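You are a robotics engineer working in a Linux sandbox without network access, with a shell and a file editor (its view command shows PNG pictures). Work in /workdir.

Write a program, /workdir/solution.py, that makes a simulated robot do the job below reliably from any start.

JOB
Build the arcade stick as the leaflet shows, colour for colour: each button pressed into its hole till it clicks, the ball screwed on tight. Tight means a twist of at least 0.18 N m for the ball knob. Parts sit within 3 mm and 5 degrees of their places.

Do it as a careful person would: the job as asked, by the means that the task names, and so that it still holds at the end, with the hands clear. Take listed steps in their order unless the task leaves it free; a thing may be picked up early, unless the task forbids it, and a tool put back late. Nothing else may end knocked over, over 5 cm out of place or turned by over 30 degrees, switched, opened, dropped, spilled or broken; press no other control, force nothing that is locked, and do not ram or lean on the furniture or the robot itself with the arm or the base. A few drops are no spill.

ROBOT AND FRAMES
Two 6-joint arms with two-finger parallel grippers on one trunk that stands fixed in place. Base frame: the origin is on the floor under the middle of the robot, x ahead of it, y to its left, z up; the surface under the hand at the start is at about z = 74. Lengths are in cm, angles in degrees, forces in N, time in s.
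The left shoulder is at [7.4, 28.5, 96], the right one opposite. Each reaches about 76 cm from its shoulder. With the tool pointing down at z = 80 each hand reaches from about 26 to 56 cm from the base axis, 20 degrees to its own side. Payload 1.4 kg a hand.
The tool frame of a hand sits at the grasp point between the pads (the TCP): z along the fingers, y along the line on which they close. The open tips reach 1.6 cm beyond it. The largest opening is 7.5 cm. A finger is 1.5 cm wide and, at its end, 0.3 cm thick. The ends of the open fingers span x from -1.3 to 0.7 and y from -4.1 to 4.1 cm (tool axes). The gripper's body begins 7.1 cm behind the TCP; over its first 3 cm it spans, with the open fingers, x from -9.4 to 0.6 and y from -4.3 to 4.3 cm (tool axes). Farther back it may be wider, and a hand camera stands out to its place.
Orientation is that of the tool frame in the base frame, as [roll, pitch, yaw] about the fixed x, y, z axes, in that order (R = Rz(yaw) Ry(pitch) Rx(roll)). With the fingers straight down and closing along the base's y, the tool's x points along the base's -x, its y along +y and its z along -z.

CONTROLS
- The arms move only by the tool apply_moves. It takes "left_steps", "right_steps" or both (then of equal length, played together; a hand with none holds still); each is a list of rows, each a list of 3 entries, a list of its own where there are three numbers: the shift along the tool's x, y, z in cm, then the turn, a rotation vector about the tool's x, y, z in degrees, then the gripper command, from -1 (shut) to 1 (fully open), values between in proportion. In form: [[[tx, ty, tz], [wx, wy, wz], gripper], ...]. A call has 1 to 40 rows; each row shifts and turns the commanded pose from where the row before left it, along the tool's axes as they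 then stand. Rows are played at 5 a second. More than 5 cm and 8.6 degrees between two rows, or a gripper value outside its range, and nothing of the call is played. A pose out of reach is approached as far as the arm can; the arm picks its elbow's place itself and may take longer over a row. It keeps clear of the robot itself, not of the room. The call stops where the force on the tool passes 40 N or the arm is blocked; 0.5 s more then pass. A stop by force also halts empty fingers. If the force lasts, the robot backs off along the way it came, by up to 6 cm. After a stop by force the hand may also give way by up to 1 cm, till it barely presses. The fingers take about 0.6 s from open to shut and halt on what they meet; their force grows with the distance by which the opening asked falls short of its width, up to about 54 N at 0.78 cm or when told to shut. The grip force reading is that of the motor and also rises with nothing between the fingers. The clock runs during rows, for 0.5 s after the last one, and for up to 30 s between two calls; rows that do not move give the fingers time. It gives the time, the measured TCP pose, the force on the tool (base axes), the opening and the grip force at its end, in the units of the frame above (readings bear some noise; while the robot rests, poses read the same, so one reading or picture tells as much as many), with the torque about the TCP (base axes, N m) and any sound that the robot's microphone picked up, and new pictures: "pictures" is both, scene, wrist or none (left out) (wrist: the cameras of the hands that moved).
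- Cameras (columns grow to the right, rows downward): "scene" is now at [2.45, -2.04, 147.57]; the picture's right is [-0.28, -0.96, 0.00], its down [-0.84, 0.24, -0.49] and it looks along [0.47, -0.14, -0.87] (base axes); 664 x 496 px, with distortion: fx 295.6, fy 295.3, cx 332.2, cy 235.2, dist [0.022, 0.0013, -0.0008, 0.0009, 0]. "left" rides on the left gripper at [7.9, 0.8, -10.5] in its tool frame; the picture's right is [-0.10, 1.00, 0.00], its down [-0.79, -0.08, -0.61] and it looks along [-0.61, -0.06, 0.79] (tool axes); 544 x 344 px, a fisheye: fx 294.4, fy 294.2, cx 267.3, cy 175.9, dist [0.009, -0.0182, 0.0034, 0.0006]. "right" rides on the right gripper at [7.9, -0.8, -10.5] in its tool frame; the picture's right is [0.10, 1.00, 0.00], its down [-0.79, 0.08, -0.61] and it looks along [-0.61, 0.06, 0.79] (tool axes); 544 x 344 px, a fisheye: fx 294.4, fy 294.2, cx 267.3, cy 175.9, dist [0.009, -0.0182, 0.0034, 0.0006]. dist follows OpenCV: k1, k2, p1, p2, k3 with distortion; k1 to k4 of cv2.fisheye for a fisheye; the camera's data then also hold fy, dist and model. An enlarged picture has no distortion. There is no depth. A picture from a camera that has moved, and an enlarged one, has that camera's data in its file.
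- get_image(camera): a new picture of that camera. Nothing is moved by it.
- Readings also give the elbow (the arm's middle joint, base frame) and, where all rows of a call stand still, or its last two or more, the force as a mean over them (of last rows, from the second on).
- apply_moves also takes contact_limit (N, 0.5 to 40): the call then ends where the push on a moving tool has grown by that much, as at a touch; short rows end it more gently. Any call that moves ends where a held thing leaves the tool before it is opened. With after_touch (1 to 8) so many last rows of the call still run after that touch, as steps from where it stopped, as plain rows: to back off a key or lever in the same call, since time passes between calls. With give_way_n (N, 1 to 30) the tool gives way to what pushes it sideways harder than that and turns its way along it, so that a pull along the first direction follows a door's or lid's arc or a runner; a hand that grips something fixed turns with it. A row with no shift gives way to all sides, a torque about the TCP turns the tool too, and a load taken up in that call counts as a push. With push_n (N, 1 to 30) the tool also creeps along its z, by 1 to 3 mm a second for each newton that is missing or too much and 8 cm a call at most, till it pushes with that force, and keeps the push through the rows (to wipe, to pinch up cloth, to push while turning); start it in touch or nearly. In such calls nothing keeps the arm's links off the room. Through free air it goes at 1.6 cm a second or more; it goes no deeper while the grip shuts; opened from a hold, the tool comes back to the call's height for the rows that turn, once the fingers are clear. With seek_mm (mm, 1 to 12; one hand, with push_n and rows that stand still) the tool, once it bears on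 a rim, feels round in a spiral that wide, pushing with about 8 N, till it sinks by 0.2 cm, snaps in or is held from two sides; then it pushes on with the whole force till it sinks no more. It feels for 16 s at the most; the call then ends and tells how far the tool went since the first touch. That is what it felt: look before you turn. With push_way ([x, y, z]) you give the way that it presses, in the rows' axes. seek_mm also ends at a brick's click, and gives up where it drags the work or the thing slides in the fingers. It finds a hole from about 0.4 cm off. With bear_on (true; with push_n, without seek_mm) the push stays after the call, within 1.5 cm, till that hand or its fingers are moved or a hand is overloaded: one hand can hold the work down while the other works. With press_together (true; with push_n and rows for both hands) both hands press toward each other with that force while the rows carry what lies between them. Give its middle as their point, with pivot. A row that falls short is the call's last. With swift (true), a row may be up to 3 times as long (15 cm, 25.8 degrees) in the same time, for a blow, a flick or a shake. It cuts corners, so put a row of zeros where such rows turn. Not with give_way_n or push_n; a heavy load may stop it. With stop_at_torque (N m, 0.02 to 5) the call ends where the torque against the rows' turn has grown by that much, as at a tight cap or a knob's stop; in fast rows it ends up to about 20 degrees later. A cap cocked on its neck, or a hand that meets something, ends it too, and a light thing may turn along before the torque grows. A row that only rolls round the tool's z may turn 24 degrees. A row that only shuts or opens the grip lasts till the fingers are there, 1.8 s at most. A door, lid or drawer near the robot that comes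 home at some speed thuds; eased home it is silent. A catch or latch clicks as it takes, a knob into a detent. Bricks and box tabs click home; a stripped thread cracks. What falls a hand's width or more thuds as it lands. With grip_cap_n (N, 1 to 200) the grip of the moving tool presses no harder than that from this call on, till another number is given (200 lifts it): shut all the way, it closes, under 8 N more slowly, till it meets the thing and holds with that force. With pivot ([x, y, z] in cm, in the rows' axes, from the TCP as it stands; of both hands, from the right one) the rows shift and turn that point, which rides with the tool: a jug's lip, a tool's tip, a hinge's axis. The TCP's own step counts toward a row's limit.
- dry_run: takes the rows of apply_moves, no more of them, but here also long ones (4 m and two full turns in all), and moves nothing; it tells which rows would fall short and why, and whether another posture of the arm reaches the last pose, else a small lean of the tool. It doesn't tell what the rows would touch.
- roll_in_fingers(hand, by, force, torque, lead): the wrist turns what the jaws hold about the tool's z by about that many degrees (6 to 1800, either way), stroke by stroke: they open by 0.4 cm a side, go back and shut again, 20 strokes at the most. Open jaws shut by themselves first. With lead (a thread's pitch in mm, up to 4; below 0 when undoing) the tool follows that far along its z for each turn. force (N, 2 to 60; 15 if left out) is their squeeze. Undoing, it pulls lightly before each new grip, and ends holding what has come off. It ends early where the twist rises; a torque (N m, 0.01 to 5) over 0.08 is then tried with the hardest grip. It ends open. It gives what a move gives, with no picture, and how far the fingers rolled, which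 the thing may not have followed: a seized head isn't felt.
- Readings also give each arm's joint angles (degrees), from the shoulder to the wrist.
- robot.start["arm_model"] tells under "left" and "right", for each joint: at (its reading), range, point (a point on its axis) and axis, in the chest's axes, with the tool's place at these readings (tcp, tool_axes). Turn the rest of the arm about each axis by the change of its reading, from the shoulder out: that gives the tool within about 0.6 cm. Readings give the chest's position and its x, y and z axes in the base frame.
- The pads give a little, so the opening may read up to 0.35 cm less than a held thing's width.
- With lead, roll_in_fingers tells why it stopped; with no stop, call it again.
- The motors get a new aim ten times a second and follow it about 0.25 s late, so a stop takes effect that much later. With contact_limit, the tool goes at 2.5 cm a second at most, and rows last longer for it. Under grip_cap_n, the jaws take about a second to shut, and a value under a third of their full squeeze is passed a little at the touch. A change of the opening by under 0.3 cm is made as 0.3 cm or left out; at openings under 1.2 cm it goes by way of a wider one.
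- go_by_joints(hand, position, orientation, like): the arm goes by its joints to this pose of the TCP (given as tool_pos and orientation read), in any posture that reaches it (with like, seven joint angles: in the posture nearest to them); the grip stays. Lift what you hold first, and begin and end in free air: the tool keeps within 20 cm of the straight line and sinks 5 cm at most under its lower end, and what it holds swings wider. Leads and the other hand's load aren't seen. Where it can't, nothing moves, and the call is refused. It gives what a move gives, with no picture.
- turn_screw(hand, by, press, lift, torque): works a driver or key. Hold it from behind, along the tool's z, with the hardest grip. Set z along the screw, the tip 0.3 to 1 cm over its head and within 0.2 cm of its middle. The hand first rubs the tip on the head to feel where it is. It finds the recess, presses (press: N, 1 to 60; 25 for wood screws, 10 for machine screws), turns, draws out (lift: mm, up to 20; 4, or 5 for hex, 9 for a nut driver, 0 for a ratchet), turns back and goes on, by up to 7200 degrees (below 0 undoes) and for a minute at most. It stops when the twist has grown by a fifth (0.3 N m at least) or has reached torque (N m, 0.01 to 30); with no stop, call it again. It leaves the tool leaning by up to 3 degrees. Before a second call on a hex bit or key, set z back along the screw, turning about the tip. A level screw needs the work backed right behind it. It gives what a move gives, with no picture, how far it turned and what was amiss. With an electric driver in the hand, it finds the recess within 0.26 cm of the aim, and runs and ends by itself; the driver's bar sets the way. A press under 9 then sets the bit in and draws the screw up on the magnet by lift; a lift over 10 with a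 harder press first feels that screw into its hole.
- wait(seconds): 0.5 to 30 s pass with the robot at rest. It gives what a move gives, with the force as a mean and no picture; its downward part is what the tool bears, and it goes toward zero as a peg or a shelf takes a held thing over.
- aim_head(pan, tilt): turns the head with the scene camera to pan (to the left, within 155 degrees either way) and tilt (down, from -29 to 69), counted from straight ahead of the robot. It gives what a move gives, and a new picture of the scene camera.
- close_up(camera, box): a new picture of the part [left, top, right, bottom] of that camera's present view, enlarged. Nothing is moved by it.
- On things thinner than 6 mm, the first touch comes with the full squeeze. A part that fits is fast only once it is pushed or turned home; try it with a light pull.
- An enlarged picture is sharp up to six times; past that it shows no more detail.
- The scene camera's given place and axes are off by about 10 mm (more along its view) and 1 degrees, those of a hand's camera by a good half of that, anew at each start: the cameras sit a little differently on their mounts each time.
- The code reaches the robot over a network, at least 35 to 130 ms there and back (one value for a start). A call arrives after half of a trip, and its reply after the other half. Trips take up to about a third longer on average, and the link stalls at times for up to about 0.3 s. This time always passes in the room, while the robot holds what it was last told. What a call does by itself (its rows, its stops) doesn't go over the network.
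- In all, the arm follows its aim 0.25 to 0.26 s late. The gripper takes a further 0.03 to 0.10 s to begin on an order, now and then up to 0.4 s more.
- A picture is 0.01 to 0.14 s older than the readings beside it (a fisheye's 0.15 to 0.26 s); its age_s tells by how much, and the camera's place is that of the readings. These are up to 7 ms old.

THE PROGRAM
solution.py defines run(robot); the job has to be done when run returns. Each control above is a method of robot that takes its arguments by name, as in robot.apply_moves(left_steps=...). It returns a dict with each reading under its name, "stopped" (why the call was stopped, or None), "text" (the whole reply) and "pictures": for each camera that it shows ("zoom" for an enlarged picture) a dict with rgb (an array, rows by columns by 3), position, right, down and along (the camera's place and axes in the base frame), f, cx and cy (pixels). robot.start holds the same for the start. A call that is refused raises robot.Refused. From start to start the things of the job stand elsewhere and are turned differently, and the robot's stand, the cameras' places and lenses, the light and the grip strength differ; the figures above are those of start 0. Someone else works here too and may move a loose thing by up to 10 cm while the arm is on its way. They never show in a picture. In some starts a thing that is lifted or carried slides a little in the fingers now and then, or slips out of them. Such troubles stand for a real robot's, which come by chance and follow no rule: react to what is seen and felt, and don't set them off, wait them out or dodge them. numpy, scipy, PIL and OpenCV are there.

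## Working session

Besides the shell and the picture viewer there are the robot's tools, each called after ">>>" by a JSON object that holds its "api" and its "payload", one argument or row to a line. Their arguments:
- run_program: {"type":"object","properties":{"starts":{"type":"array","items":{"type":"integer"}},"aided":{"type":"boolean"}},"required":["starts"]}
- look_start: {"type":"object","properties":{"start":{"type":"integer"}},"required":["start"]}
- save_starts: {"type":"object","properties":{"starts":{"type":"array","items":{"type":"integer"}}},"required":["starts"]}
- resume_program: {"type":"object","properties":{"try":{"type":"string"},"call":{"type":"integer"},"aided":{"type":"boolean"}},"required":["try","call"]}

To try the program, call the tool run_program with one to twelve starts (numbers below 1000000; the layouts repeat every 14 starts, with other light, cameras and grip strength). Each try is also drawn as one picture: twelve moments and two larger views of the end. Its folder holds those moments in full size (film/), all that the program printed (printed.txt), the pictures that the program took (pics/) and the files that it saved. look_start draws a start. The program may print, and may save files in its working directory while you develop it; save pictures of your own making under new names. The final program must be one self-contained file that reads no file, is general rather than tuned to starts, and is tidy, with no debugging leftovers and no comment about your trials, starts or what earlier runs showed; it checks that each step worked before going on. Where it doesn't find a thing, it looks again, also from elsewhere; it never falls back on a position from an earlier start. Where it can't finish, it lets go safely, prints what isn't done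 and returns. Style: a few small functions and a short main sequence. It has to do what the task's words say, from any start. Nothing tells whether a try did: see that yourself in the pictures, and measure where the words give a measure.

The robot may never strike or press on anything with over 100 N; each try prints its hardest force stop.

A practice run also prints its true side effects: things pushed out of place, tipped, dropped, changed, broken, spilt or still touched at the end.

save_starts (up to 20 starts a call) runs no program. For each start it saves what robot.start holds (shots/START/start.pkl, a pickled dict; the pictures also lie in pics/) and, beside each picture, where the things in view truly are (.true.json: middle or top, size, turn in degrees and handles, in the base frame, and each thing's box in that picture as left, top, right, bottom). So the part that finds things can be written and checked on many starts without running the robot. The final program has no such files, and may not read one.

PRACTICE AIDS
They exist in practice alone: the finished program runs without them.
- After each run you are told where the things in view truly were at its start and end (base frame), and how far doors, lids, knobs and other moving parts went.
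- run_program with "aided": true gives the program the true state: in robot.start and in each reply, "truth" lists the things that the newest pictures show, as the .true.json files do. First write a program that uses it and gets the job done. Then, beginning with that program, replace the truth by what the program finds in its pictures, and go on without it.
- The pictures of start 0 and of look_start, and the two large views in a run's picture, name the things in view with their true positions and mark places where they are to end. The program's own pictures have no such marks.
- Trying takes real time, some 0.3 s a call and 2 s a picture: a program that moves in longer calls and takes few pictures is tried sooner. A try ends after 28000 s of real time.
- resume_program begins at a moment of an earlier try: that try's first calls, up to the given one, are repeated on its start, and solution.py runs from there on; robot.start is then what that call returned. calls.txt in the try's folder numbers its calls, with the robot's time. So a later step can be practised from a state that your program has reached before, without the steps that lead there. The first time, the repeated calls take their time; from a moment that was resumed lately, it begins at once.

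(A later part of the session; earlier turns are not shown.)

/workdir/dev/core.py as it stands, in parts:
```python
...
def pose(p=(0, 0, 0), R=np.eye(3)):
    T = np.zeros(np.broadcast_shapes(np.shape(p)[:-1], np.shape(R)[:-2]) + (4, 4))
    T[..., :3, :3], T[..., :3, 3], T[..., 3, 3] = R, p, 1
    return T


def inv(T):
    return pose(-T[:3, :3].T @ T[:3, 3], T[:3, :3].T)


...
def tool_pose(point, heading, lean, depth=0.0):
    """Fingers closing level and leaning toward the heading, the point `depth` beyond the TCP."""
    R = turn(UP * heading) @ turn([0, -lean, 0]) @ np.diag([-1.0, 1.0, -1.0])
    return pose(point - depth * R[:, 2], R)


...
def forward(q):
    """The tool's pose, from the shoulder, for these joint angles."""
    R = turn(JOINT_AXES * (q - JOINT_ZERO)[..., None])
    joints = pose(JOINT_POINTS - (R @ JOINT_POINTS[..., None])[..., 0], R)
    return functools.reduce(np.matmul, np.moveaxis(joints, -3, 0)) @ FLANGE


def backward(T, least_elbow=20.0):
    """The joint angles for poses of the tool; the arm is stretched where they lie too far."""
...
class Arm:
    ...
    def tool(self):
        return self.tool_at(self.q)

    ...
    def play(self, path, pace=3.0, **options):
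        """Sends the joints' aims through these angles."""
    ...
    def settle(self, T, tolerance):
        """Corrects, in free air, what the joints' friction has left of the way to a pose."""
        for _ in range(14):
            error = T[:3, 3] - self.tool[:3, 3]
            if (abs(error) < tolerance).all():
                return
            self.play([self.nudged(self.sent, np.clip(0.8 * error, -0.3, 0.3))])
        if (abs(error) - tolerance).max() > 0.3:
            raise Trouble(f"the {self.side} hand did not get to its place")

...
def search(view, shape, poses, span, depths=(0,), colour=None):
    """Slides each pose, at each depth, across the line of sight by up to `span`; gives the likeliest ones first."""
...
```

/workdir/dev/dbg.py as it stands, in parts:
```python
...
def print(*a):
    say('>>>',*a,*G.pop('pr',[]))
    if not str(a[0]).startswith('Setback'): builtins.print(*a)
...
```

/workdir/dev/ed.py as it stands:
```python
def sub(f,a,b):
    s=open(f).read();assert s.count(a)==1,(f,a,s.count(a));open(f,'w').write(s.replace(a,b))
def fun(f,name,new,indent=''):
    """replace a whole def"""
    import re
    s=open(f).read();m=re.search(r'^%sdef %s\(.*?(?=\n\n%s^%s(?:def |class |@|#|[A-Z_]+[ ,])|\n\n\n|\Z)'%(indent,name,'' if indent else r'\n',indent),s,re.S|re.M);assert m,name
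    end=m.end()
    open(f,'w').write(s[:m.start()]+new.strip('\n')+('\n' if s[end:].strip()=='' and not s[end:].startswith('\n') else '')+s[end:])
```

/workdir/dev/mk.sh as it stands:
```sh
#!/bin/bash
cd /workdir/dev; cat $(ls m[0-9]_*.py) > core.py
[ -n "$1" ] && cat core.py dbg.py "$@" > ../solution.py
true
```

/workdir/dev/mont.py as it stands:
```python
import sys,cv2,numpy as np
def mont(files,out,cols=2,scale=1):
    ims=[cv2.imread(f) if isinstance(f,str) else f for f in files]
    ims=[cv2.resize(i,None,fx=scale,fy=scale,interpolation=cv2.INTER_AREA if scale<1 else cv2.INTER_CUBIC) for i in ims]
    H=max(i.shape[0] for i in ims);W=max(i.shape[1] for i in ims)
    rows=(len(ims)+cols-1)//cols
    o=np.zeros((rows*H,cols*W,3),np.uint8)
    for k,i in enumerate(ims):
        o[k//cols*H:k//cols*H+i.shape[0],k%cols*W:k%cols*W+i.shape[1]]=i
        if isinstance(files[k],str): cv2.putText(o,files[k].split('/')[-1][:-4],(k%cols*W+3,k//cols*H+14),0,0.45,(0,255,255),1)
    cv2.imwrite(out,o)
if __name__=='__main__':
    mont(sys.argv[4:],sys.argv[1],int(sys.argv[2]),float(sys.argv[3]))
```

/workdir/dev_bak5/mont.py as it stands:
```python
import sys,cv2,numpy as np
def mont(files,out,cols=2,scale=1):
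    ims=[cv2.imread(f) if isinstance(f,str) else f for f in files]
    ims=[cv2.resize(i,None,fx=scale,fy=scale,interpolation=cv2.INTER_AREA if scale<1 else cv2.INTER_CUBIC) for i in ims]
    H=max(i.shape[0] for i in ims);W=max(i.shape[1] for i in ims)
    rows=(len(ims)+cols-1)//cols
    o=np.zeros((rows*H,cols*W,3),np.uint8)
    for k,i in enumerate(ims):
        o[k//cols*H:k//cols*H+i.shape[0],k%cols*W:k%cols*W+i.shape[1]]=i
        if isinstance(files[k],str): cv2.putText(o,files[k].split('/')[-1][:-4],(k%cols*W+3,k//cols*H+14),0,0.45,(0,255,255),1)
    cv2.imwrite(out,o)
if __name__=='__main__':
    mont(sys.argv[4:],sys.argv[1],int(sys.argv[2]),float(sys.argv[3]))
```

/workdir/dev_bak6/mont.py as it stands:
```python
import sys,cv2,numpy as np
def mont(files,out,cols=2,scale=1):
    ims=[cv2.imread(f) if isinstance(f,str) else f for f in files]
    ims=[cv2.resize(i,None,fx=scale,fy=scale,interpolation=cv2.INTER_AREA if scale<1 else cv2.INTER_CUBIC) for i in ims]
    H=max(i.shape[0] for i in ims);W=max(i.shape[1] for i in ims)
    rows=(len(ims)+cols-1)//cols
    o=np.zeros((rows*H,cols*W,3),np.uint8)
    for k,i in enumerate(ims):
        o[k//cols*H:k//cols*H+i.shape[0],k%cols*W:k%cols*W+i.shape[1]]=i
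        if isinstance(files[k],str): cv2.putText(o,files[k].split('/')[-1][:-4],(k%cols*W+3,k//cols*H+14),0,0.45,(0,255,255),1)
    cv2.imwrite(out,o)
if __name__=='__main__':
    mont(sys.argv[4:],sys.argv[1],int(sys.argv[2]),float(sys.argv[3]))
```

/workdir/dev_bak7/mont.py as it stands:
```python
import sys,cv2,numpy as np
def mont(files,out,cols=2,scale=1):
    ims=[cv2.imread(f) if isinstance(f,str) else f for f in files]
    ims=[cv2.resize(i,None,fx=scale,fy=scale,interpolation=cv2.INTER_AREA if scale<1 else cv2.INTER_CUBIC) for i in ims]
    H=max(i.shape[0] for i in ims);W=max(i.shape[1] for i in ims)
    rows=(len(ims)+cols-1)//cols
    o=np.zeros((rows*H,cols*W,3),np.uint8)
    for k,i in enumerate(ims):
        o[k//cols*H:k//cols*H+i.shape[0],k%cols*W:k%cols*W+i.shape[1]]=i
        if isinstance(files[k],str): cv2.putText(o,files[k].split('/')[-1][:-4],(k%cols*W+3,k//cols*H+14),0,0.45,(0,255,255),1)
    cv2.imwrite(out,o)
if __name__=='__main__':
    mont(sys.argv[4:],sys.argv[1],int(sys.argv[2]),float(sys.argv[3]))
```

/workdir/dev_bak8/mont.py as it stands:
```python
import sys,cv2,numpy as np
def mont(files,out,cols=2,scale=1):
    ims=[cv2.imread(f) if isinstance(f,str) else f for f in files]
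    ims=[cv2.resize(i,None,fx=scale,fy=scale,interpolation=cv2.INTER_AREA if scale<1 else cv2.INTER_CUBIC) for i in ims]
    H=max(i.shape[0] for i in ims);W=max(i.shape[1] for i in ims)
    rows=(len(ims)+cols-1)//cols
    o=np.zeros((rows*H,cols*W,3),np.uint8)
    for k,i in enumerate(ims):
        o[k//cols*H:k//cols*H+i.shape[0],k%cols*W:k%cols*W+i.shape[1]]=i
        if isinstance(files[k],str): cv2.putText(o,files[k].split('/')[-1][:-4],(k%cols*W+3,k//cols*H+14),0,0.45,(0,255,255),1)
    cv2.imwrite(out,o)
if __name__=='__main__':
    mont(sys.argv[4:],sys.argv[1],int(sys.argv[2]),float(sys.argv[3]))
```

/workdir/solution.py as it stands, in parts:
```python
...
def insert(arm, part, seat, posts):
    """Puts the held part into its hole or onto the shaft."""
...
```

```bash
cd /workdir; rm -rf dev_bak11; mkdir dev_bak11; cp dev/m?_*.py dev/core.py dev_bak11/; cd dev; cat > e28.py <<'E'
from ed import *
sub('m3_arm.py','''        """Corrects, in free air, what the joints' friction has left of the way to a pose."""
        for _ in range(14):
            error = T[:3, 3] - self.tool[:3, 3]
            if (abs(error) < tolerance).all():
                return
''','''        """Corrects what the joints' friction has left of the way to a pose; eases off if the hand meets something."""
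        slack = self.sent - self.q
        for _ in range(14):
            error = T[:3, 3] - self.tool[:3, 3]
            if (abs(error) < tolerance).all():
                return
            if np.linalg.norm((forward(self.sent) - forward(self.q + slack))[:3, 3]) > 1.5:
                self.play([self.q + slack])
                break
''')
E
python3 e28.py && ./mk.sh && cp core.py ../solution.py && python3 -m py_compile ../solution.py && echo ok; awk 'length>120' ../solution.py | wc -l; grep -n -A17 "def settle" ../solution.py; cat > x.py <<'E'
import re,glob
from core import *
# how large is the aim's lead after ordinary picks, and after the two pressed ones?
q=backward(inv(pose((6,30,96)))@tool_pose(np.array([45.,10,77]),-20,35))
L=[]
for f in glob.glob('/workdir/runs/04[34]_*/dbg.txt'):
    for l in open(f):
        m=re.search(r'picked tool.*dq \[(.*?)\]',l)
        if m: L.append(np.linalg.norm((forward(q+np.array(m[1].split(),float))-forward(q))[:3,3]))
print(len(L),np.percentile(L,[50,90,99]).round(2),np.sort(L)[-6:].round(2))
E
python3 x.py
```

```text
ok
0
483:    def settle(self, T, tolerance):
484-        """Corrects what the joints' friction has left of the way to a pose; eases off if the hand meets something."""
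485-        slack = self.sent - self.q
486-        for _ in range(14):
487-            error = T[:3, 3] - self.tool[:3, 3]
488-            if (abs(error) < tolerance).all():
489-                return
490-            if np.linalg.norm((forward(self.sent) - forward(self.q + slack))[:3, 3]) > 1.5:
491-                self.play([self.q + slack])
492-                break
493-            self.play([self.nudged(self.sent, np.clip(0.8 * error, -0.3, 0.3))])
494-        if (abs(error) - tolerance).max() > 0.3:
495-            raise Trouble(f"the {self.side} hand did not get to its place")
496-
497-    def rest(self):
498-        """Lets the arm come to rest if it has moved since it last did."""
499-        if self.swaying:
500-            self.play([self.sent] * 2)
272 [0.48 0.65 1.58] [0.77 0.89 1.49 1.82 2.55 3.51]
```

>>> {"api": "run_program", "payload": {
  "starts": [144,146,148,149,150,151,153,154,156,157,158,161]
}}

```text
start 144: the program ran to its end; ended at 1465 s after 887 calls; force stops 0; side effects: none; picture: runs/049_start144/film.png
truly, at the start (base frame, cm): arcade stick case middle [58.0, -7.0, 79.2], turned -90.0 degrees; shaft sleeve middle [39.9, 18.6, 74.7], turned 90.0 degrees; dust washer middle [51.2, 17.0, 75.8], turned -90.0 degrees; arcade button middle [32.2, -18.6, 75.4], turned 30.0 degrees; arcade button middle [45.4, 18.0, 76.3], turned -14.0 degrees; arcade button middle [32.4, -5.4, 75.4], turned -102.0 degrees; arcade button middle [35.1, -11.7, 75.4], turned 171.0 degrees; arcade button middle [37.5, -27.8, 75.4], turned -28.0 degrees; arcade button middle [36.5, 4.0, 75.4], turned 122.0 degrees; arcade button middle [35.9, 16.1, 75.4], turned 140.0 degrees; arcade button middle [44.8, -29.7, 76.3], turned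 55.0 degrees; ball knob middle [56.0, -31.0, 76.6], turned -121.0 degrees; arcade stick work board middle [57.2, -7.0, 74.8], turned -90.0 degrees; teal t-shirt middle [60.2, 37.0, 75.1], its own corners (two of the hem, then the upper outer ends) [[44.5, 32.4, 74.9], [44.5, 41.6, 75.0], [54.7, 47.0, 75.0], [54.7, 26.9, 75.0]], the middle of its top edge [41.9, 37.0, 74.2], 28% lying open
truly, at the end (base frame, cm): arcade stick case middle [58.2, -7.0, 79.2], turned -90.0 degrees; shaft sleeve middle [58.2, 0.7, 81.2], turned -6.0 degrees; dust washer middle [58.2, 0.8, 80.0], turned -120.0 degrees; arcade button middle [57.1, -9.3, 79.3], turned 30.0 degrees; arcade button middle [56.3, -16.6, 79.3], turned -36.0 degrees; arcade button middle [61.0, -13.5, 79.3], turned -110.0 degrees; arcade button middle [57.1, -12.9, 79.3], turned 170.0 degrees; arcade button middle [55.9, -5.6, 79.3], turned -13.0 degrees; arcade button middle [59.8, -6.2, 79.3], turned 106.0 degrees; arcade button middle [60.2, -17.2, 79.3], turned 102.0 degrees; arcade button middle [61.0, -9.9, 79.3], turned 92.0 degrees; ball knob middle [58.2, 0.8, 84.1], turned -133.0 degrees; teal t-shirt middle [60.2, 37.0, 75.1], its own corners (two of the hem, then the upper outer ends) [[44.5, 32.4, 74.9], [44.5, 41.6, 75.0], [54.7, 47.0, 75.0], [54.7, 26.9, 75.0]], the middle of its top edge [41.9, 37.0, 74.2], 28% lying open
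The arcade stick is built.

start 146: the program ran to its end; ended at 1527 s after 887 calls; force stops 0; side effects: none; picture: runs/049_start146/film.png
truly, at the start (base frame, cm): arcade stick case middle [63.0, -2.0, 79.2], turned -90.0 degrees; shaft sleeve middle [50.6, -1.4, 76.2], turned 1.0 degrees; dust washer middle [56.2, 22.0, 75.8], turned -90.0 degrees; arcade button middle [37.8, -14.7, 75.4], turned -171.0 degrees; arcade button middle [30.0, 8.1, 75.4], turned -73.0 degrees; arcade button middle [49.0, -5.1, 76.3], turned -90.0 degrees; arcade button middle [48.1, 19.5, 76.3], turned -34.0 degrees; arcade button middle [40.3, -20.5, 75.4], turned -114.0 degrees; arcade button middle [42.3, 0.8, 75.4], turned -99.0 degrees; arcade button middle [35.5, 4.8, 75.4], turned 176.0 degrees; arcade button middle [49.3, -26.8, 76.3], turned -166.0 degrees; ball knob middle [56.4, -26.8, 76.6], turned 156.0 degrees; arcade stick work board middle [62.2, -2.0, 74.8], turned -90.0 degrees
truly, at the end (base frame, cm): arcade stick case middle [63.1, -2.0, 79.2], turned -90.0 degrees; shaft sleeve middle [63.1, 5.8, 81.2], turned 9.0 degrees; dust washer middle [63.1, 5.8, 80.0], turned -130.0 degrees; arcade button middle [62.0, -4.3, 79.3], turned -155.0 degrees; arcade button middle [65.9, -4.9, 79.3], turned -89.0 degrees; arcade button middle [65.9, -8.5, 79.3], turned -104.0 degrees; arcade button middle [62.0, -7.9, 79.3], turned -49.0 degrees; arcade button middle [60.8, -0.6, 79.3], turned -100.0 degrees; arcade button middle [64.7, -1.2, 79.3], turned -114.0 degrees; arcade button middle [65.1, -12.2, 79.3], turned 147.0 degrees; arcade button middle [61.2, -11.6, 79.3], turned -151.0 degrees; ball knob middle [63.1, 5.8, 84.1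], turned 137.0 degrees
The arcade stick is built.

start 148: the program ran to its end; ended at 1599 s after 1012 calls; force stops 3, the hardest at 40 N; side effects: none; picture: runs/049_start148/film.png
truly, at the start (base frame, cm): arcade stick case middle [68.0, 8.0, 79.2], turned -90.0 degrees; shaft sleeve middle [38.4, 18.6, 75.3], turned -154.0 degrees; dust washer middle [61.2, 32.0, 75.8], turned -90.0 degrees; arcade button middle [45.6, -2.3, 75.4], turned 81.0 degrees; arcade button middle [54.7, 34.1, 76.3], turned 90.0 degrees; arcade button middle [46.2, 5.3, 75.4], turned 60.0 degrees; arcade button middle [56.3, 27.1, 76.3], turned 0.0 degrees; arcade button middle [46.9, -20.0, 75.4], turned 112.0 degrees; arcade button middle [41.6, 12.2, 75.4], turned 68.0 degrees; arcade button middle [46.8, 21.1, 75.4], turned 48.0 degrees; arcade button middle [46.9, -9.5, 75.4], turned 59.0 degrees; ball knob middle [56.5, -17.5, 76.6], turned 174.0 degrees
truly, at the end (base frame, cm): arcade stick case middle [68.1, 8.0, 79.2], turned -90.0 degrees; shaft sleeve middle [68.1, 15.8, 81.2], turned -149.0 degrees; dust washer middle [66.1, 13.3, 80.0], turned 25.0 degrees; arcade button middle [69.7, 8.8, 79.3], turned 96.0 degrees; arcade button middle [70.9, 5.2, 79.3], turned 60.0 degrees; arcade button middle [70.9, 1.5, 79.3], turned 74.0 degrees; arcade button middle [67.0, 2.1, 79.3], turned -36.0 degrees; arcade button middle [65.8, 9.4, 79.3], turned 143.0 degrees; arcade button middle [67.0, 5.8, 79.3], turned 76.0 degrees; arcade button middle [70.1, -2.1, 79.3], turned 41.0 degrees; arcade button middle [66.2, -1.5, 79.3], turned 60.0 degrees; ball knob middle [56.6, -17.5, 76.6], turned 174.0 degrees
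Setback: the left arm was stopped (stopped in row 5 (left hand): the held thing left the tool; the commanded pose is now the measured one).
Setback: the left hand did not get to its place.
Setback: the left hand did not get to its place.
Setback: the left hand did not get to its place.
Setback: the left hand did not get to its place.
Setback: the left arm was stopped (stopped in row 2 (left hand): the force on the tool passed its limit at 40 N (the readings are from after the stop); the commanded pose is now the measured one).
Setback: the left hand did not get to its place.
Setback: the left hand did not get to its place.
Setback: the left hand did not get to its place.
Setback: the left hand did not get to its place.
Setback: the left arm was stopped (stopped in row 2 (left hand): the force on the tool passed its limit at 40 N (the readings are from after the stop); the commanded pose is now the measured one).
Setback: the left hand did not get to its place.
Setback: the left hand did not get to its place.
Setback: the left hand did not get to its place.
Setback: the left hand did not get to its place.
Setback: the left hand did not get to its place.
Setback: the left hand did not get to its place.
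Setback: the left arm was stopped (stopped in row 2 (left hand): the force on the tool passed its limit at 40 N (the readings are from after the stop); the commanded pose is now the measured one).
Setback: the left hand did not get to its place.
Setback: the left hand did not get to its place.
Given up, as the orange washer could not be fitted. Not done: washer, ball.

start 149: the program ran to its end; ended at 1724 s after 997 calls; force stops 0; side effects: none; picture: runs/049_start149/film.png
truly, at the start (base frame, cm): arcade stick case middle [68.2, 9.6, 79.2], turned -90.0 degrees; shaft sleeve middle [46.4, 8.6, 75.3], turned -119.0 degrees; dust washer middle [61.4, 33.6, 75.8], turned -90.0 degrees; arcade button middle [41.5, -10.4, 75.4], turned -82.0 degrees; arcade button middle [37.8, 26.2, 75.4], turned -25.0 degrees; arcade button middle [45.5, 3.9, 75.4], turned 93.0 degrees; arcade button middle [44.0, 13.5, 75.4], turned 172.0 degrees; arcade button middle [62.9, -17.3, 76.3], turned -154.0 degrees; arcade button middle [54.2, 12.7, 76.3], turned -90.0 degrees; arcade button middle [37.5, 10.6, 75.4], turned 129.0 degrees; arcade button middle [47.4, -6.6, 75.4], turned -49.0 degrees; ball knob middle [65.6, -10.2, 76.6], turned 26.0 degrees; arcade stick work board middle [67.4, 9.6, 74.8], turned -90.0 degrees
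truly, at the end (base frame, cm): arcade stick case middle [68.4, 9.6, 79.2], turned -90.0 degrees; shaft sleeve middle [68.4, 17.4, 81.2], turned -102.0 degrees; dust washer middle [68.3, 17.4, 80.0], turned -119.0 degrees; arcade button middle [70.0, 10.4, 79.3], turned -44.0 degrees; arcade button middle [66.5, 0.0, 79.3], turned -55.0 degrees; arcade button middle [71.2, 3.1, 79.3], turned 33.0 degrees; arcade button middle [67.3, 3.7, 79.3], turned 164.0 degrees; arcade button middle [66.1, 11.0, 79.3], turned -139.0 degrees; arcade button middle [67.3, 7.3, 79.3], turned -90.0 degrees; arcade button middle [70.4, -0.6, 79.3], turned 108.0 degrees; arcade button middle [71.2, 6.7, 79.3], turned -19.0 degrees; ball knob middle [68.4, 17.4, 84.1], turned 6.0 degrees
The arcade stick is built.

start 150: the program ran to its end; ended at 1374 s after 829 calls; force stops 0; side effects: none; picture: runs/049_start150/film.png
truly, at the start (base frame, cm): arcade stick case middle [58.0, -7.0, 79.2], turned -90.0 degrees; shaft sleeve middle [36.6, 11.1, 75.3], turned 70.0 degrees; dust washer middle [51.2, 17.0, 75.8], turned -90.0 degrees; arcade button middle [33.8, -27.2, 75.4], turned -156.0 degrees; arcade button middle [44.5, 19.0, 76.3], turned 140.0 degrees; arcade button middle [44.0, -10.1, 76.3], turned -90.0 degrees; arcade button middle [37.1, -0.5, 75.4], turned -21.0 degrees; arcade button middle [43.6, -25.6, 76.3], turned 93.0 degrees; arcade button middle [30.8, -4.8, 75.4], turned -10.0 degrees; arcade button middle [27.5, 1.1, 75.4], turned -161.0 degrees; arcade button middle [56.1, -32.0, 76.3], turned -8.0 degrees; ball knob middle [41.9, -36.5, 75.7], turned -118.0 degrees; arcade stick work board middle [57.2, -7.0, 74.8], turned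 -90.0 degrees
truly, at the end (base frame, cm): arcade stick case middle [58.1, -7.0, 79.2], turned -90.0 degrees; shaft sleeve middle [58.1, 0.7, 81.2], turned 51.0 degrees; dust washer middle [58.1, 0.8, 80.0], turned -120.0 degrees; arcade button middle [57.0, -9.3, 79.3], turned -118.0 degrees; arcade button middle [56.2, -16.6, 79.3], turned 110.0 degrees; arcade button middle [60.9, -13.6, 79.3], turned -75.0 degrees; arcade button middle [60.1, -17.2, 79.3], turned -28.0 degrees; arcade button middle [55.8, -5.6, 79.3], turned 116.0 degrees; arcade button middle [59.7, -6.2, 79.3], turned -40.0 degrees; arcade button middle [57.0, -12.9, 79.3], turned -176.0 degrees; arcade button middle [60.9, -9.9, 79.3], turned -7.0 degrees; ball knob middle [58.1, 0.8, 84.1], turned -78.0 degrees; teal t-shirt middle [60.2, 37.0, 75.1], its own corners (two of the hem, then the upper outer ends) [[44.5, 32.4, 74.9], [44.5, 41.6, 75.0], [54.7, 47.0, 75.0], [54.7, 26.9, 75.0]], the middle of its top edge [41.9, 37.0, 74.2], 28% lying open
The arcade stick is built.

start 151: the program ran to its end; ended at 1517 s after 912 calls; force stops 0; side effects: none; picture: runs/049_start151/film.png
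truly, at the start (base frame, cm): arcade stick case middle [58.0, -2.0, 79.2], turned -90.0 degrees; shaft sleeve middle [40.0, 3.2, 75.3], turned 107.0 degrees; dust washer middle [51.2, 22.0, 75.8], turned -90.0 degrees; arcade button middle [37.1, -14.6, 75.4], turned 130.0 degrees; arcade button middle [41.7, 22.6, 76.3], turned -2.0 degrees; arcade button middle [34.1, 15.9, 75.4], turned -65.0 degrees; arcade button middle [44.0, 7.5, 76.3], turned -90.0 degrees; arcade button middle [39.0, -29.6, 75.6], turned 20.0 degrees; arcade button middle [33.9, 6.0, 75.4], turned -158.0 degrees; arcade button middle [32.9, -4.1, 75.4], turned 171.0 degrees; arcade button middle [34.7, -32.4, 75.4], turned 40.0 degrees; ball knob middle [56.4, -28.7, 76.6], turned 39.0 degrees; arcade stick work board middle [57.2, -2.0, 74.8], turned -90.0 degrees
truly, at the end (base frame, cm): arcade stick case middle [58.1, -2.0, 79.2], turned -90.0 degrees; shaft sleeve middle [58.1, 5.8, 81.2], turned 88.0 degrees; dust washer middle [58.1, 5.8, 80.0], turned -113.0 degrees; arcade button middle [57.0, -4.3, 79.3], turned 160.0 degrees; arcade button middle [60.9, -4.9, 79.3], turned -9.0 degrees; arcade button middle [60.9, -8.5, 79.3], turned -95.0 degrees; arcade button middle [57.0, -7.9, 79.3], turned -83.0 degrees; arcade button middle [55.8, -0.6, 79.3], turned -83.0 degrees; arcade button middle [59.7, -1.2, 79.3], turned -180.0 degrees; arcade button middle [60.1, -12.2, 79.3], turned 156.0 degrees; arcade button middle [56.2, -11.6, 79.3], turned 76.0 degrees; ball knob middle [58.1, 5.8, 84.1], turned 25.0 degrees; teal t-shirt middle [60.2, 42.0, 75.1], its own corners (two of the hem, then the upper outer ends) [[44.5, 37.4, 74.9], [44.5, 46.6, 75.0], [54.7, 52.0,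 75.0], [54.7, 31.9, 75.0]], the middle of its top edge [41.9, 42.0, 74.2], 28% lying open
Setback: the white button is not where it was.
The arcade stick is built.

start 153: the program ran to its end; ended at 1552 s after 930 calls; force stops 0; side effects: none; picture: runs/049_start153/film.png
truly, at the start (base frame, cm): arcade stick case middle [63.0, -7.0, 79.2], turned -90.0 degrees; shaft sleeve middle [35.8, -2.1, 75.3], turned -94.0 degrees; dust washer middle [56.2, 17.0, 75.8], turned -90.0 degrees; arcade button middle [58.5, -37.5, 75.6], turned 9.0 degrees; arcade button middle [35.4, 9.5, 75.4], turned -89.0 degrees; arcade button middle [37.4, -13.0, 75.4], turned -137.0 degrees; arcade button middle [34.5, 18.9, 75.4], turned 65.0 degrees; arcade button middle [40.1, -26.8, 75.4], turned 15.0 degrees; arcade button middle [36.7, 3.2, 75.4], turned -164.0 degrees; arcade button middle [46.9, 12.4, 76.3], turned -170.0 degrees; arcade button middle [51.2, -31.5, 76.3], turned -74.0 degrees; ball knob middle [58.2, -28.5, 76.6], turned -114.0 degrees; arcade stick work board middle [62.2, -7.0, 74.8], turned -90.0 degrees
truly, at the end (base frame, cm): arcade stick case middle [63.2, -7.1, 79.2], turned -90.0 degrees; shaft sleeve middle [63.3, 0.7, 81.2], turned -85.0 degrees; dust washer middle [63.3, 0.7, 80.0], turned -122.0 degrees; arcade button middle [62.1, -9.3, 79.3], turned 176.0 degrees; arcade button middle [66.0, -9.9, 79.3], turned -146.0 degrees; arcade button middle [66.0, -13.6, 79.3], turned -132.0 degrees; arcade button middle [65.2, -17.2, 79.3], turned 20.0 degrees; arcade button middle [60.9, -5.7, 79.3], turned 30.0 degrees; arcade button middle [64.8, -6.3, 79.3], turned -142.0 degrees; arcade button middle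 [62.1, -13.0, 79.3], turned -177.0 degrees; arcade button middle [61.3, -16.6, 79.3], turned -59.0 degrees; ball knob middle [63.2, 0.7, 84.1], turned -133.0 degrees
The arcade stick is built.

start 154: the program ran to its end; ended at 1429 s after 868 calls; force stops 0; side effects: none; picture: runs/049_start154/film.png
truly, at the start (base frame, cm): arcade stick case middle [58.0, -12.0, 79.2], turned -90.0 degrees; shaft sleeve middle [39.8, 0.3, 75.3], turned -46.0 degrees; dust washer middle [51.2, 12.0, 75.8], turned -90.0 degrees; arcade button middle [52.1, -38.9, 76.3], turned -165.0 degrees; arcade button middle [32.5, -2.1, 75.4], turned -154.0 degrees; arcade button middle [35.3, -16.0, 75.4], turned 177.0 degrees; arcade button middle [32.7, -8.4, 75.4], turned -164.0 degrees; arcade button middle [43.4, -42.2, 75.4], turned -12.0 degrees; arcade button middle [32.9, 16.4, 75.4], turned -71.0 degrees; arcade button middle [31.0, 6.2, 75.4], turned 93.0 degrees; arcade button middle [34.7, -37.7, 75.4], turned 161.0 degrees; ball knob middle [35.6, -27.7, 75.7], turned -142.0 degrees; arcade stick work board middle [57.2, -12.0, 74.8], turned -90.0 degrees
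truly, at the end (base frame, cm): arcade stick case middle [58.1, -11.9, 79.2], turned -90.0 degrees; shaft sleeve middle [58.1, -4.2, 81.2], turned -80.0 degrees; dust washer middle [58.1, -4.2, 80.0], turned -104.0 degrees; arcade button middle [59.7, -11.1, 79.3], turned -135.0 degrees; arcade button middle [60.9, -14.8, 79.3], turned 146.0 degrees; arcade button middle [60.9, -18.4, 79.3], turned -176.0 degrees; arcade button middle [57.0, -17.8, 79.3], turned -157.0 degrees; arcade button middle [55.8, -10.5, 79.3], turned 62.0 degrees; arcade button middle [57.0, -14.2, 79.3], turned -145.0 degrees; arcade button middle [60.1, -22.1, 79.3], turned 71.0 degrees; arcade button middle [56.2, -21.5, 79.3], turned -154.0 degrees; ball knob middle [58.2, -4.1, 84.1], turned -168.0 degrees; teal t-shirt middle [60.2, 32.0, 75.1], its own corners (two of the hem, then the upper outer ends) [[44.5, 27.4, 74.9], [44.5, 36.6, 75.0], [54.7, 42.0, 75.0], [54.7, 21.9, 75.0]], the middle of its top edge [41.9, 32.0, 74.2], 28% lying open
Setback: the blue sleeve is not where it was.
The arcade stick is built.

start 156: the program ran to its end; ended at 1454 s after 837 calls; force stops 0; side effects: none; picture: runs/049_start156/film.png
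truly, at the start (base frame, cm): arcade stick case middle [63.6, -0.6, 79.2], turned -89.0 degrees; shaft sleeve middle [43.1, 4.1, 75.3], turned -152.0 degrees; dust washer middle [56.6, 23.3, 75.8], turned -89.0 degrees; arcade button middle [63.6, -24.8, 76.3], turned -22.0 degrees; arcade button middle [37.3, 15.1, 75.4], turned 60.0 degrees; arcade button middle [39.4, -4.3, 75.4], turned 156.0 degrees; arcade button middle [35.9, 6.1, 75.4], turned -23.0 degrees; arcade button middle [55.5, -22.0, 76.3], turned -103.0 degrees; arcade button middle [49.6, 2.4, 76.3], turned -89.0 degrees; arcade button middle [42.9, 22.7, 75.4], turned 4.0 degrees; arcade button middle [49.6, -23.2, 76.3], turned 144.0 degrees; ball knob middle [35.9, -18.2, 75.7], turned -122.0 degrees; arcade stick work board middle [62.8, -0.6, 74.8], turned -89.0 degrees
truly, at the end (base frame, cm): arcade stick case middle [63.8, -0.7, 79.2], turned -90.0 degrees; shaft sleeve middle [63.7, 7.1, 81.2], turned -136.0 degrees; dust washer middle [63.7, 7.1, 80.0], turned -119.0 degrees; arcade button middle [62.7, -2.9, 79.3], turned 0.0 degrees; arcade button middle [66.6, -3.5, 79.3], turned 53.0 degrees; arcade button middle [66.6, -7.2, 79.3], turned 149.0 degrees; arcade button middle [65.8, -10.8, 79.3], turned -44.0 degrees; arcade button middle [61.5, 0.7, 79.3], turned -80.0 degrees; arcade button middle [65.4, 0.1, 79.3], turned -60.0 degrees; arcade button middle [62.7, -6.6, 79.3], turned -18.0 degrees; arcade button middle [61.9, -10.2, 79.3], turned 165.0 degrees; ball knob middle [63.7, 7.1, 84.1], turned -127.0 degrees
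Setback: the white button is not where it was.
The arcade stick is built.

start 157: the program ran to its end; ended at 1599 s after 976 calls; force stops 0; side effects: none; picture: runs/049_start157/film.png
truly, at the start (base frame, cm): arcade stick case middle [63.0, -7.0, 79.2], turned -90.0 degrees; shaft sleeve middle [44.7, 18.7, 75.3], turned -141.0 degrees; dust washer middle [56.2, 17.0, 75.8], turned -90.0 degrees; arcade button middle [49.1, -34.2, 76.3], turned -96.0 degrees; arcade button middle [35.9, 0.1, 75.4], turned 76.0 degrees; arcade button middle [39.7, -11.6, 75.4], turned 86.0 degrees; arcade button middle [41.3, 12.6, 75.4], turned 153.0 degrees; arcade button middle [39.8, -33.9, 75.4], turned -25.0 degrees; arcade button middle [42.4, 1.1, 75.4], turned -50.0 degrees; arcade button middle [49.8, 19.8, 76.3], turned -93.0 degrees; arcade button middle [55.6, -37.2, 75.6], turned -11.0 degrees; ball knob middle [49.5, -27.0, 76.6], turned 176.0 degrees; arcade stick work board middle [62.2, -7.0, 74.8], turned -90.0 degrees; teal t-shirt middle [65.2, 37.0, 75.1], its own corners (two of the hem, then the upper outer ends) [[49.5, 32.4, 74.9], [49.5, 41.6, 75.0], [59.7, 47.0, 75.0], [59.7, 26.9, 75.0]], the middle of its top edge [46.9, 37.0, 74.2], 28% lying open
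truly, at the end (base frame, cm): arcade stick case middle [63.0, -7.0, 79.2], turned -90.0 degrees; shaft sleeve middle [63.0, 0.8, 81.2], turned 168.0 degrees; dust washer middle [63.0, 0.8, 80.0], turned -120.0 degrees; arcade button middle [61.9, -9.2, 79.3], turned -52.0 degrees; arcade button middle [65.8, -9.8, 79.3], turned 26.0 degrees; arcade button middle [65.8, -13.5, 79.3], turned 87.0 degrees; arcade button middle [65.0, -17.1, 79.3], turned 116.0 degrees; arcade button middle [60.7, -5.6, 79.3], turned 5.0 degrees; arcade button middle [64.6, -6.2, 79.3], turned -79.0 degrees; arcade button middle [61.9, -12.9, 79.3], turned -108.0 degrees; arcade button middle [61.1, -16.5, 79.3], turned 35.0 degrees; ball knob middle [63.0, 0.8, 84.1], turned 134.0 degrees
The arcade stick is built.

start 158: the program ran to its end; ended at 1481 s after 927 calls; force stops 1, the hardest at 40 N; side effects: none; picture: runs/049_start158/film.png
truly, at the start (base frame, cm): arcade stick case middle [58.0, -7.0, 79.2], turned -90.0 degrees; shaft sleeve middle [39.9, 18.6, 74.7], turned 90.0 degrees; dust washer middle [51.2, 17.0, 75.8], turned -90.0 degrees; arcade button middle [32.2, -18.6, 75.4], turned 30.0 degrees; arcade button middle [45.4, 18.0, 76.3], turned -14.0 degrees; arcade button middle [32.4, -5.4, 75.4], turned -102.0 degrees; arcade button middle [35.1, -11.7, 75.4], turned 171.0 degrees; arcade button middle [37.5, -27.8, 75.4], turned -28.0 degrees; arcade button middle [36.5, 4.0, 75.4], turned 122.0 degrees; arcade button middle [35.9, 16.1, 75.4], turned 140.0 degrees; arcade button middle [44.8, -29.7, 76.3], turned 55.0 degrees; ball knob middle [56.0, -31.0, 76.6], turned -121.0 degrees; arcade stick work board middle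 [57.2, -7.0, 74.8], turned -90.0 degrees; teal t-shirt middle [60.2, 37.0, 75.1], its own corners (two of the hem, then the upper outer ends) [[44.5, 32.4, 74.9], [44.5, 41.6, 75.0], [54.7, 47.0, 75.0], [54.7, 26.9, 75.0]], the middle of its top edge [41.9, 37.0, 74.2], 28% lying open
truly, at the end (base frame, cm): arcade stick case middle [58.2, -7.0, 79.2], turned -90.0 degrees; shaft sleeve middle [58.1, 0.8, 81.2], turned 4.0 degrees; dust washer middle [58.1, 0.8, 80.0], turned -126.0 degrees; arcade button middle [57.1, -9.3, 79.3], turned 30.0 degrees; arcade button middle [56.3, -16.6, 79.3], turned -37.0 degrees; arcade button middle [61.0, -13.5, 79.3], turned -109.0 degrees; arcade button middle [57.1, -12.9, 79.3], turned 170.0 degrees; arcade button middle [55.9, -5.6, 79.3], turned -6.0 degrees; arcade button middle [59.8, -6.2, 79.3], turned 106.0 degrees; arcade button middle [60.2, -17.2, 79.3], turned 103.0 degrees; arcade button middle [61.0, -9.9, 79.3], turned 48.0 degrees; ball knob middle [58.2, 0.8, 84.1], turned -129.0 degrees; teal t-shirt middle [60.2, 37.0, 75.1], its own corners (two of the hem, then the upper outer ends) [[44.5, 32.4, 74.9], [44.5, 41.6, 75.0], [54.7, 47.0, 75.0], [54.7, 26.9, 75.0]], the middle of its top edge [41.9, 37.0, 74.2], 28% lying open
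The arcade stick is built.

start 161: the program ran to its end; ended at 1412 s after 845 calls; force stops 0; side effects: none; picture: runs/049_start161/film.png
truly, at the start (base frame, cm): arcade stick case middle [58.0, -7.0, 79.2], turned -90.0 degrees; shaft sleeve middle [34.6, 5.7, 75.3], turned -70.0 degrees; dust washer middle [51.2, 17.0, 75.8], turned -90.0 degrees; arcade button middle [51.6, -38.6, 75.4], turned 166.0 degrees; arcade button middle [31.1, 0.1, 75.4], turned -148.0 degrees; arcade button middle [37.4, -3.9, 75.4], turned -95.0 degrees; arcade button middle [22.9, 4.6, 75.4], turned 91.0 degrees; arcade button middle [31.7, -25.3, 75.4], turned -172.0 degrees; arcade button middle [43.8, 16.3, 76.3], turned 173.0 degrees; arcade button middle [31.9, -10.1, 75.4], turned -123.0 degrees; arcade button middle [43.3, -29.6, 76.3], turned -62.0 degrees; ball knob middle [50.4, -31.6, 76.6], turned 120.0 degrees; arcade stick work board middle [57.2, -7.0, 74.8], turned -90.0 degrees; teal t-shirt middle [60.2, 37.0, 75.1], its own corners (two of the hem, then the upper outer ends) [[44.5, 32.4, 74.9], [44.5, 41.6, 75.0], [54.7, 47.0, 75.0], [54.7, 26.9, 75.0]], the middle of its top edge [41.9, 37.0, 74.2], 28% lying open
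truly, at the end (base frame, cm): arcade stick case middle [58.1, -7.1, 79.2], turned -90.0 degrees; shaft sleeve middle [58.2, 0.7, 81.2], turned -84.0 degrees; dust washer middle [58.2, 0.7, 80.0], turned -120.0 degrees; arcade button middle [59.7, -6.3, 79.3], turned -164.0 degrees; arcade button middle [60.9, -9.9, 79.3], turned -164.0 degrees; arcade button middle [60.9, -13.6, 79.3], turned -88.0 degrees; arcade button middle [57.0, -13.0, 79.3], turned -15.0 degrees; arcade button middle [55.8, -5.6, 79.3], turned 173.0 degrees; arcade button middle [57.0, -9.3, 79.3], turned 113.0 degrees; arcade button middle [60.1, -17.2, 79.3], turned -131.0 degrees; arcade button middle [56.2, -16.6, 79.3], turned -40.0 degrees; ball knob middle [58.2, 0.7, 84.1], turned 105.0 degrees; teal t-shirt middle [60.2, 37.0, 75.1], its own corners (two of the hem, then the upper outer ends) [[44.5, 32.4, 74.9], [44.5, 41.6, 75.0], [54.7, 47.0, 75.0], [54.7, 26.9, 75.0]], the middle of its top edge [41.9, 37.0, 74.2], 28% lying open
The arcade stick is built.
```

```bash
cd /workdir; cp solution.py dev/final_049.py; cd runs; fs=""; for s in 144 146 148 149 150 151 153 154 156 157 158 161; do f=$(ls 049_start$s/pics/*_zoom.png | sort -V | tail -1); cp $f /workdir/dev/e$s.png; fs="$fs /workdir/dev/e$s.png"; done; python3 /workdir/dev/mont.py /workdir/dev/m49.png 4 0.45 $fs; rm $fs
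cd 049_start148; python3 - <<'E'
import glob,re,sys
sys.path.insert(0,'/workdir/dev');from mont import mont
calls=[l.split() for l in open('calls.txt')]
pc=[int(c[0]) for c in calls if c[3] in('close_up','aim_head','get_image')]
fs=sorted([f for f in glob.glob('pics/*.png') if not f.startswith('pics/000')],key=lambda f:int(re.findall(r'\d+',f)[0]))
w=[int(c[0]) for c in calls if c[3]=='wait'];print(w,len(pc),len(fs))
w0=w[0]
print(' '.join(f'{c[0]}:{c[3][0]}{float(c[1])-float(p[1]):.1f}' for p,c in zip(calls,calls[1:]) if w0-75<int(c[0])<w0+45))
sel=[(c,f) for c,f in zip(pc,fs) if w0-75<c<w0+50];print(sel)
mont([f for c,f in sel][:24],'/workdir/dev/m148.png',6,0.52)
E
```

```text
[713, 792, 869, 978] 247 247
639:a0.8 640:a0.8 641:a0.8 642:a0.8 643:a0.7 644:a0.8 645:a0.8 646:a0.8 647:a3.2 648:a3.2 649:a3.2 650:a3.2 651:a3.2 652:a3.2 653:a3.2 654:a1.2 655:a1.8 656:a1.0 657:c0.1 658:c0.5 659:a2.0 660:a0.8 661:a0.8 662:a0.8 663:a0.9 664:c0.1 665:c0.6 666:a1.9 667:a0.8 668:a0.8 669:a0.8 670:a0.7 671:a0.8 672:a0.8 673:a0.8 674:a0.8 675:a0.9 676:a0.8 677:a0.8 678:a0.7 679:a0.8 680:a0.8 681:a0.8 682:a0.8 683:a1.0 684:a1.0 685:a6.0 686:c0.1 687:c0.4 688:c0.6 689:c0.5 690:c1.2 691:a1.3 692:a6.9 693:a1.0 694:c0.0 695:a1.9 696:a0.9 697:a0.8 698:a0.8 699:a1.0 700:c0.1 701:a1.3 702:a0.8 703:a0.7 704:a0.8 705:a0.8 706:a0.8 707:a1.8 708:a3.8 709:a1.0 710:c0.1 711:c0.5 712:a2.4 713:w1.6 714:a1.2 715:a0.9 716:a6.6 717:g0.8 718:c0.1 719:c0.6 720:c0.6 721:c1.1 722:a1.4 723:a6.8 724:a1.0 725:c0.0 726:a1.7 727:a0.8 728:a0.8 729:a0.7 730:a0.8 731:a0.8 732:a0.8 733:a6.6 734:c0.1 735:c0.4 736:c0.5 737:c1.2 738:a1.3 739:a6.8 740:a1.0 741:c0.0 742:a1.8 743:a0.7 744:a0.8 745:a0.8 746:a0.8 747:a0.8 748:a0.8 749:a6.8 750:c0.1 751:c0.5 752:c0.4 753:c1.1 754:a4.5 755:a6.4 756:a1.0 757:c0.1
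[(657, 'pics/712_zoom.png'), (658, 'pics/713_zoom.png'), (664, 'pics/719_zoom.png'), (665, 'pics/720_zoom.png'), (686, 'pics/741_zoom.png'), (687, 'pics/742_zoom.png'), (688, 'pics/743_zoom.png'), (689, 'pics/744_zoom.png'), (690, 'pics/745_zoom.png'), (694, 'pics/749_zoom.png'), (700, 'pics/755_zoom.png'), (710, 'pics/766_zoom.png'), (711, 'pics/767_zoom.png'), (718, 'pics/774_zoom.png'), (719, 'pics/775_zoom.png'), (720, 'pics/776_zoom.png'), (721, 'pics/777_zoom.png'), (725, 'pics/781_zoom.png'), (734, 'pics/790_zoom.png'), (735, 'pics/791_zoom.png'), (736, 'pics/792_zoom.png'), (737, 'pics/793_zoom.png'), (741, 'pics/798_zoom.png'), (750, 'pics/807_zoom.png'), (751, 'pics/808_zoom.png'), (752, 'pics/809_zoom.png'), (753, 'pics/810_zoom.png'), (757, 'pics/814_zoom.png')]
```

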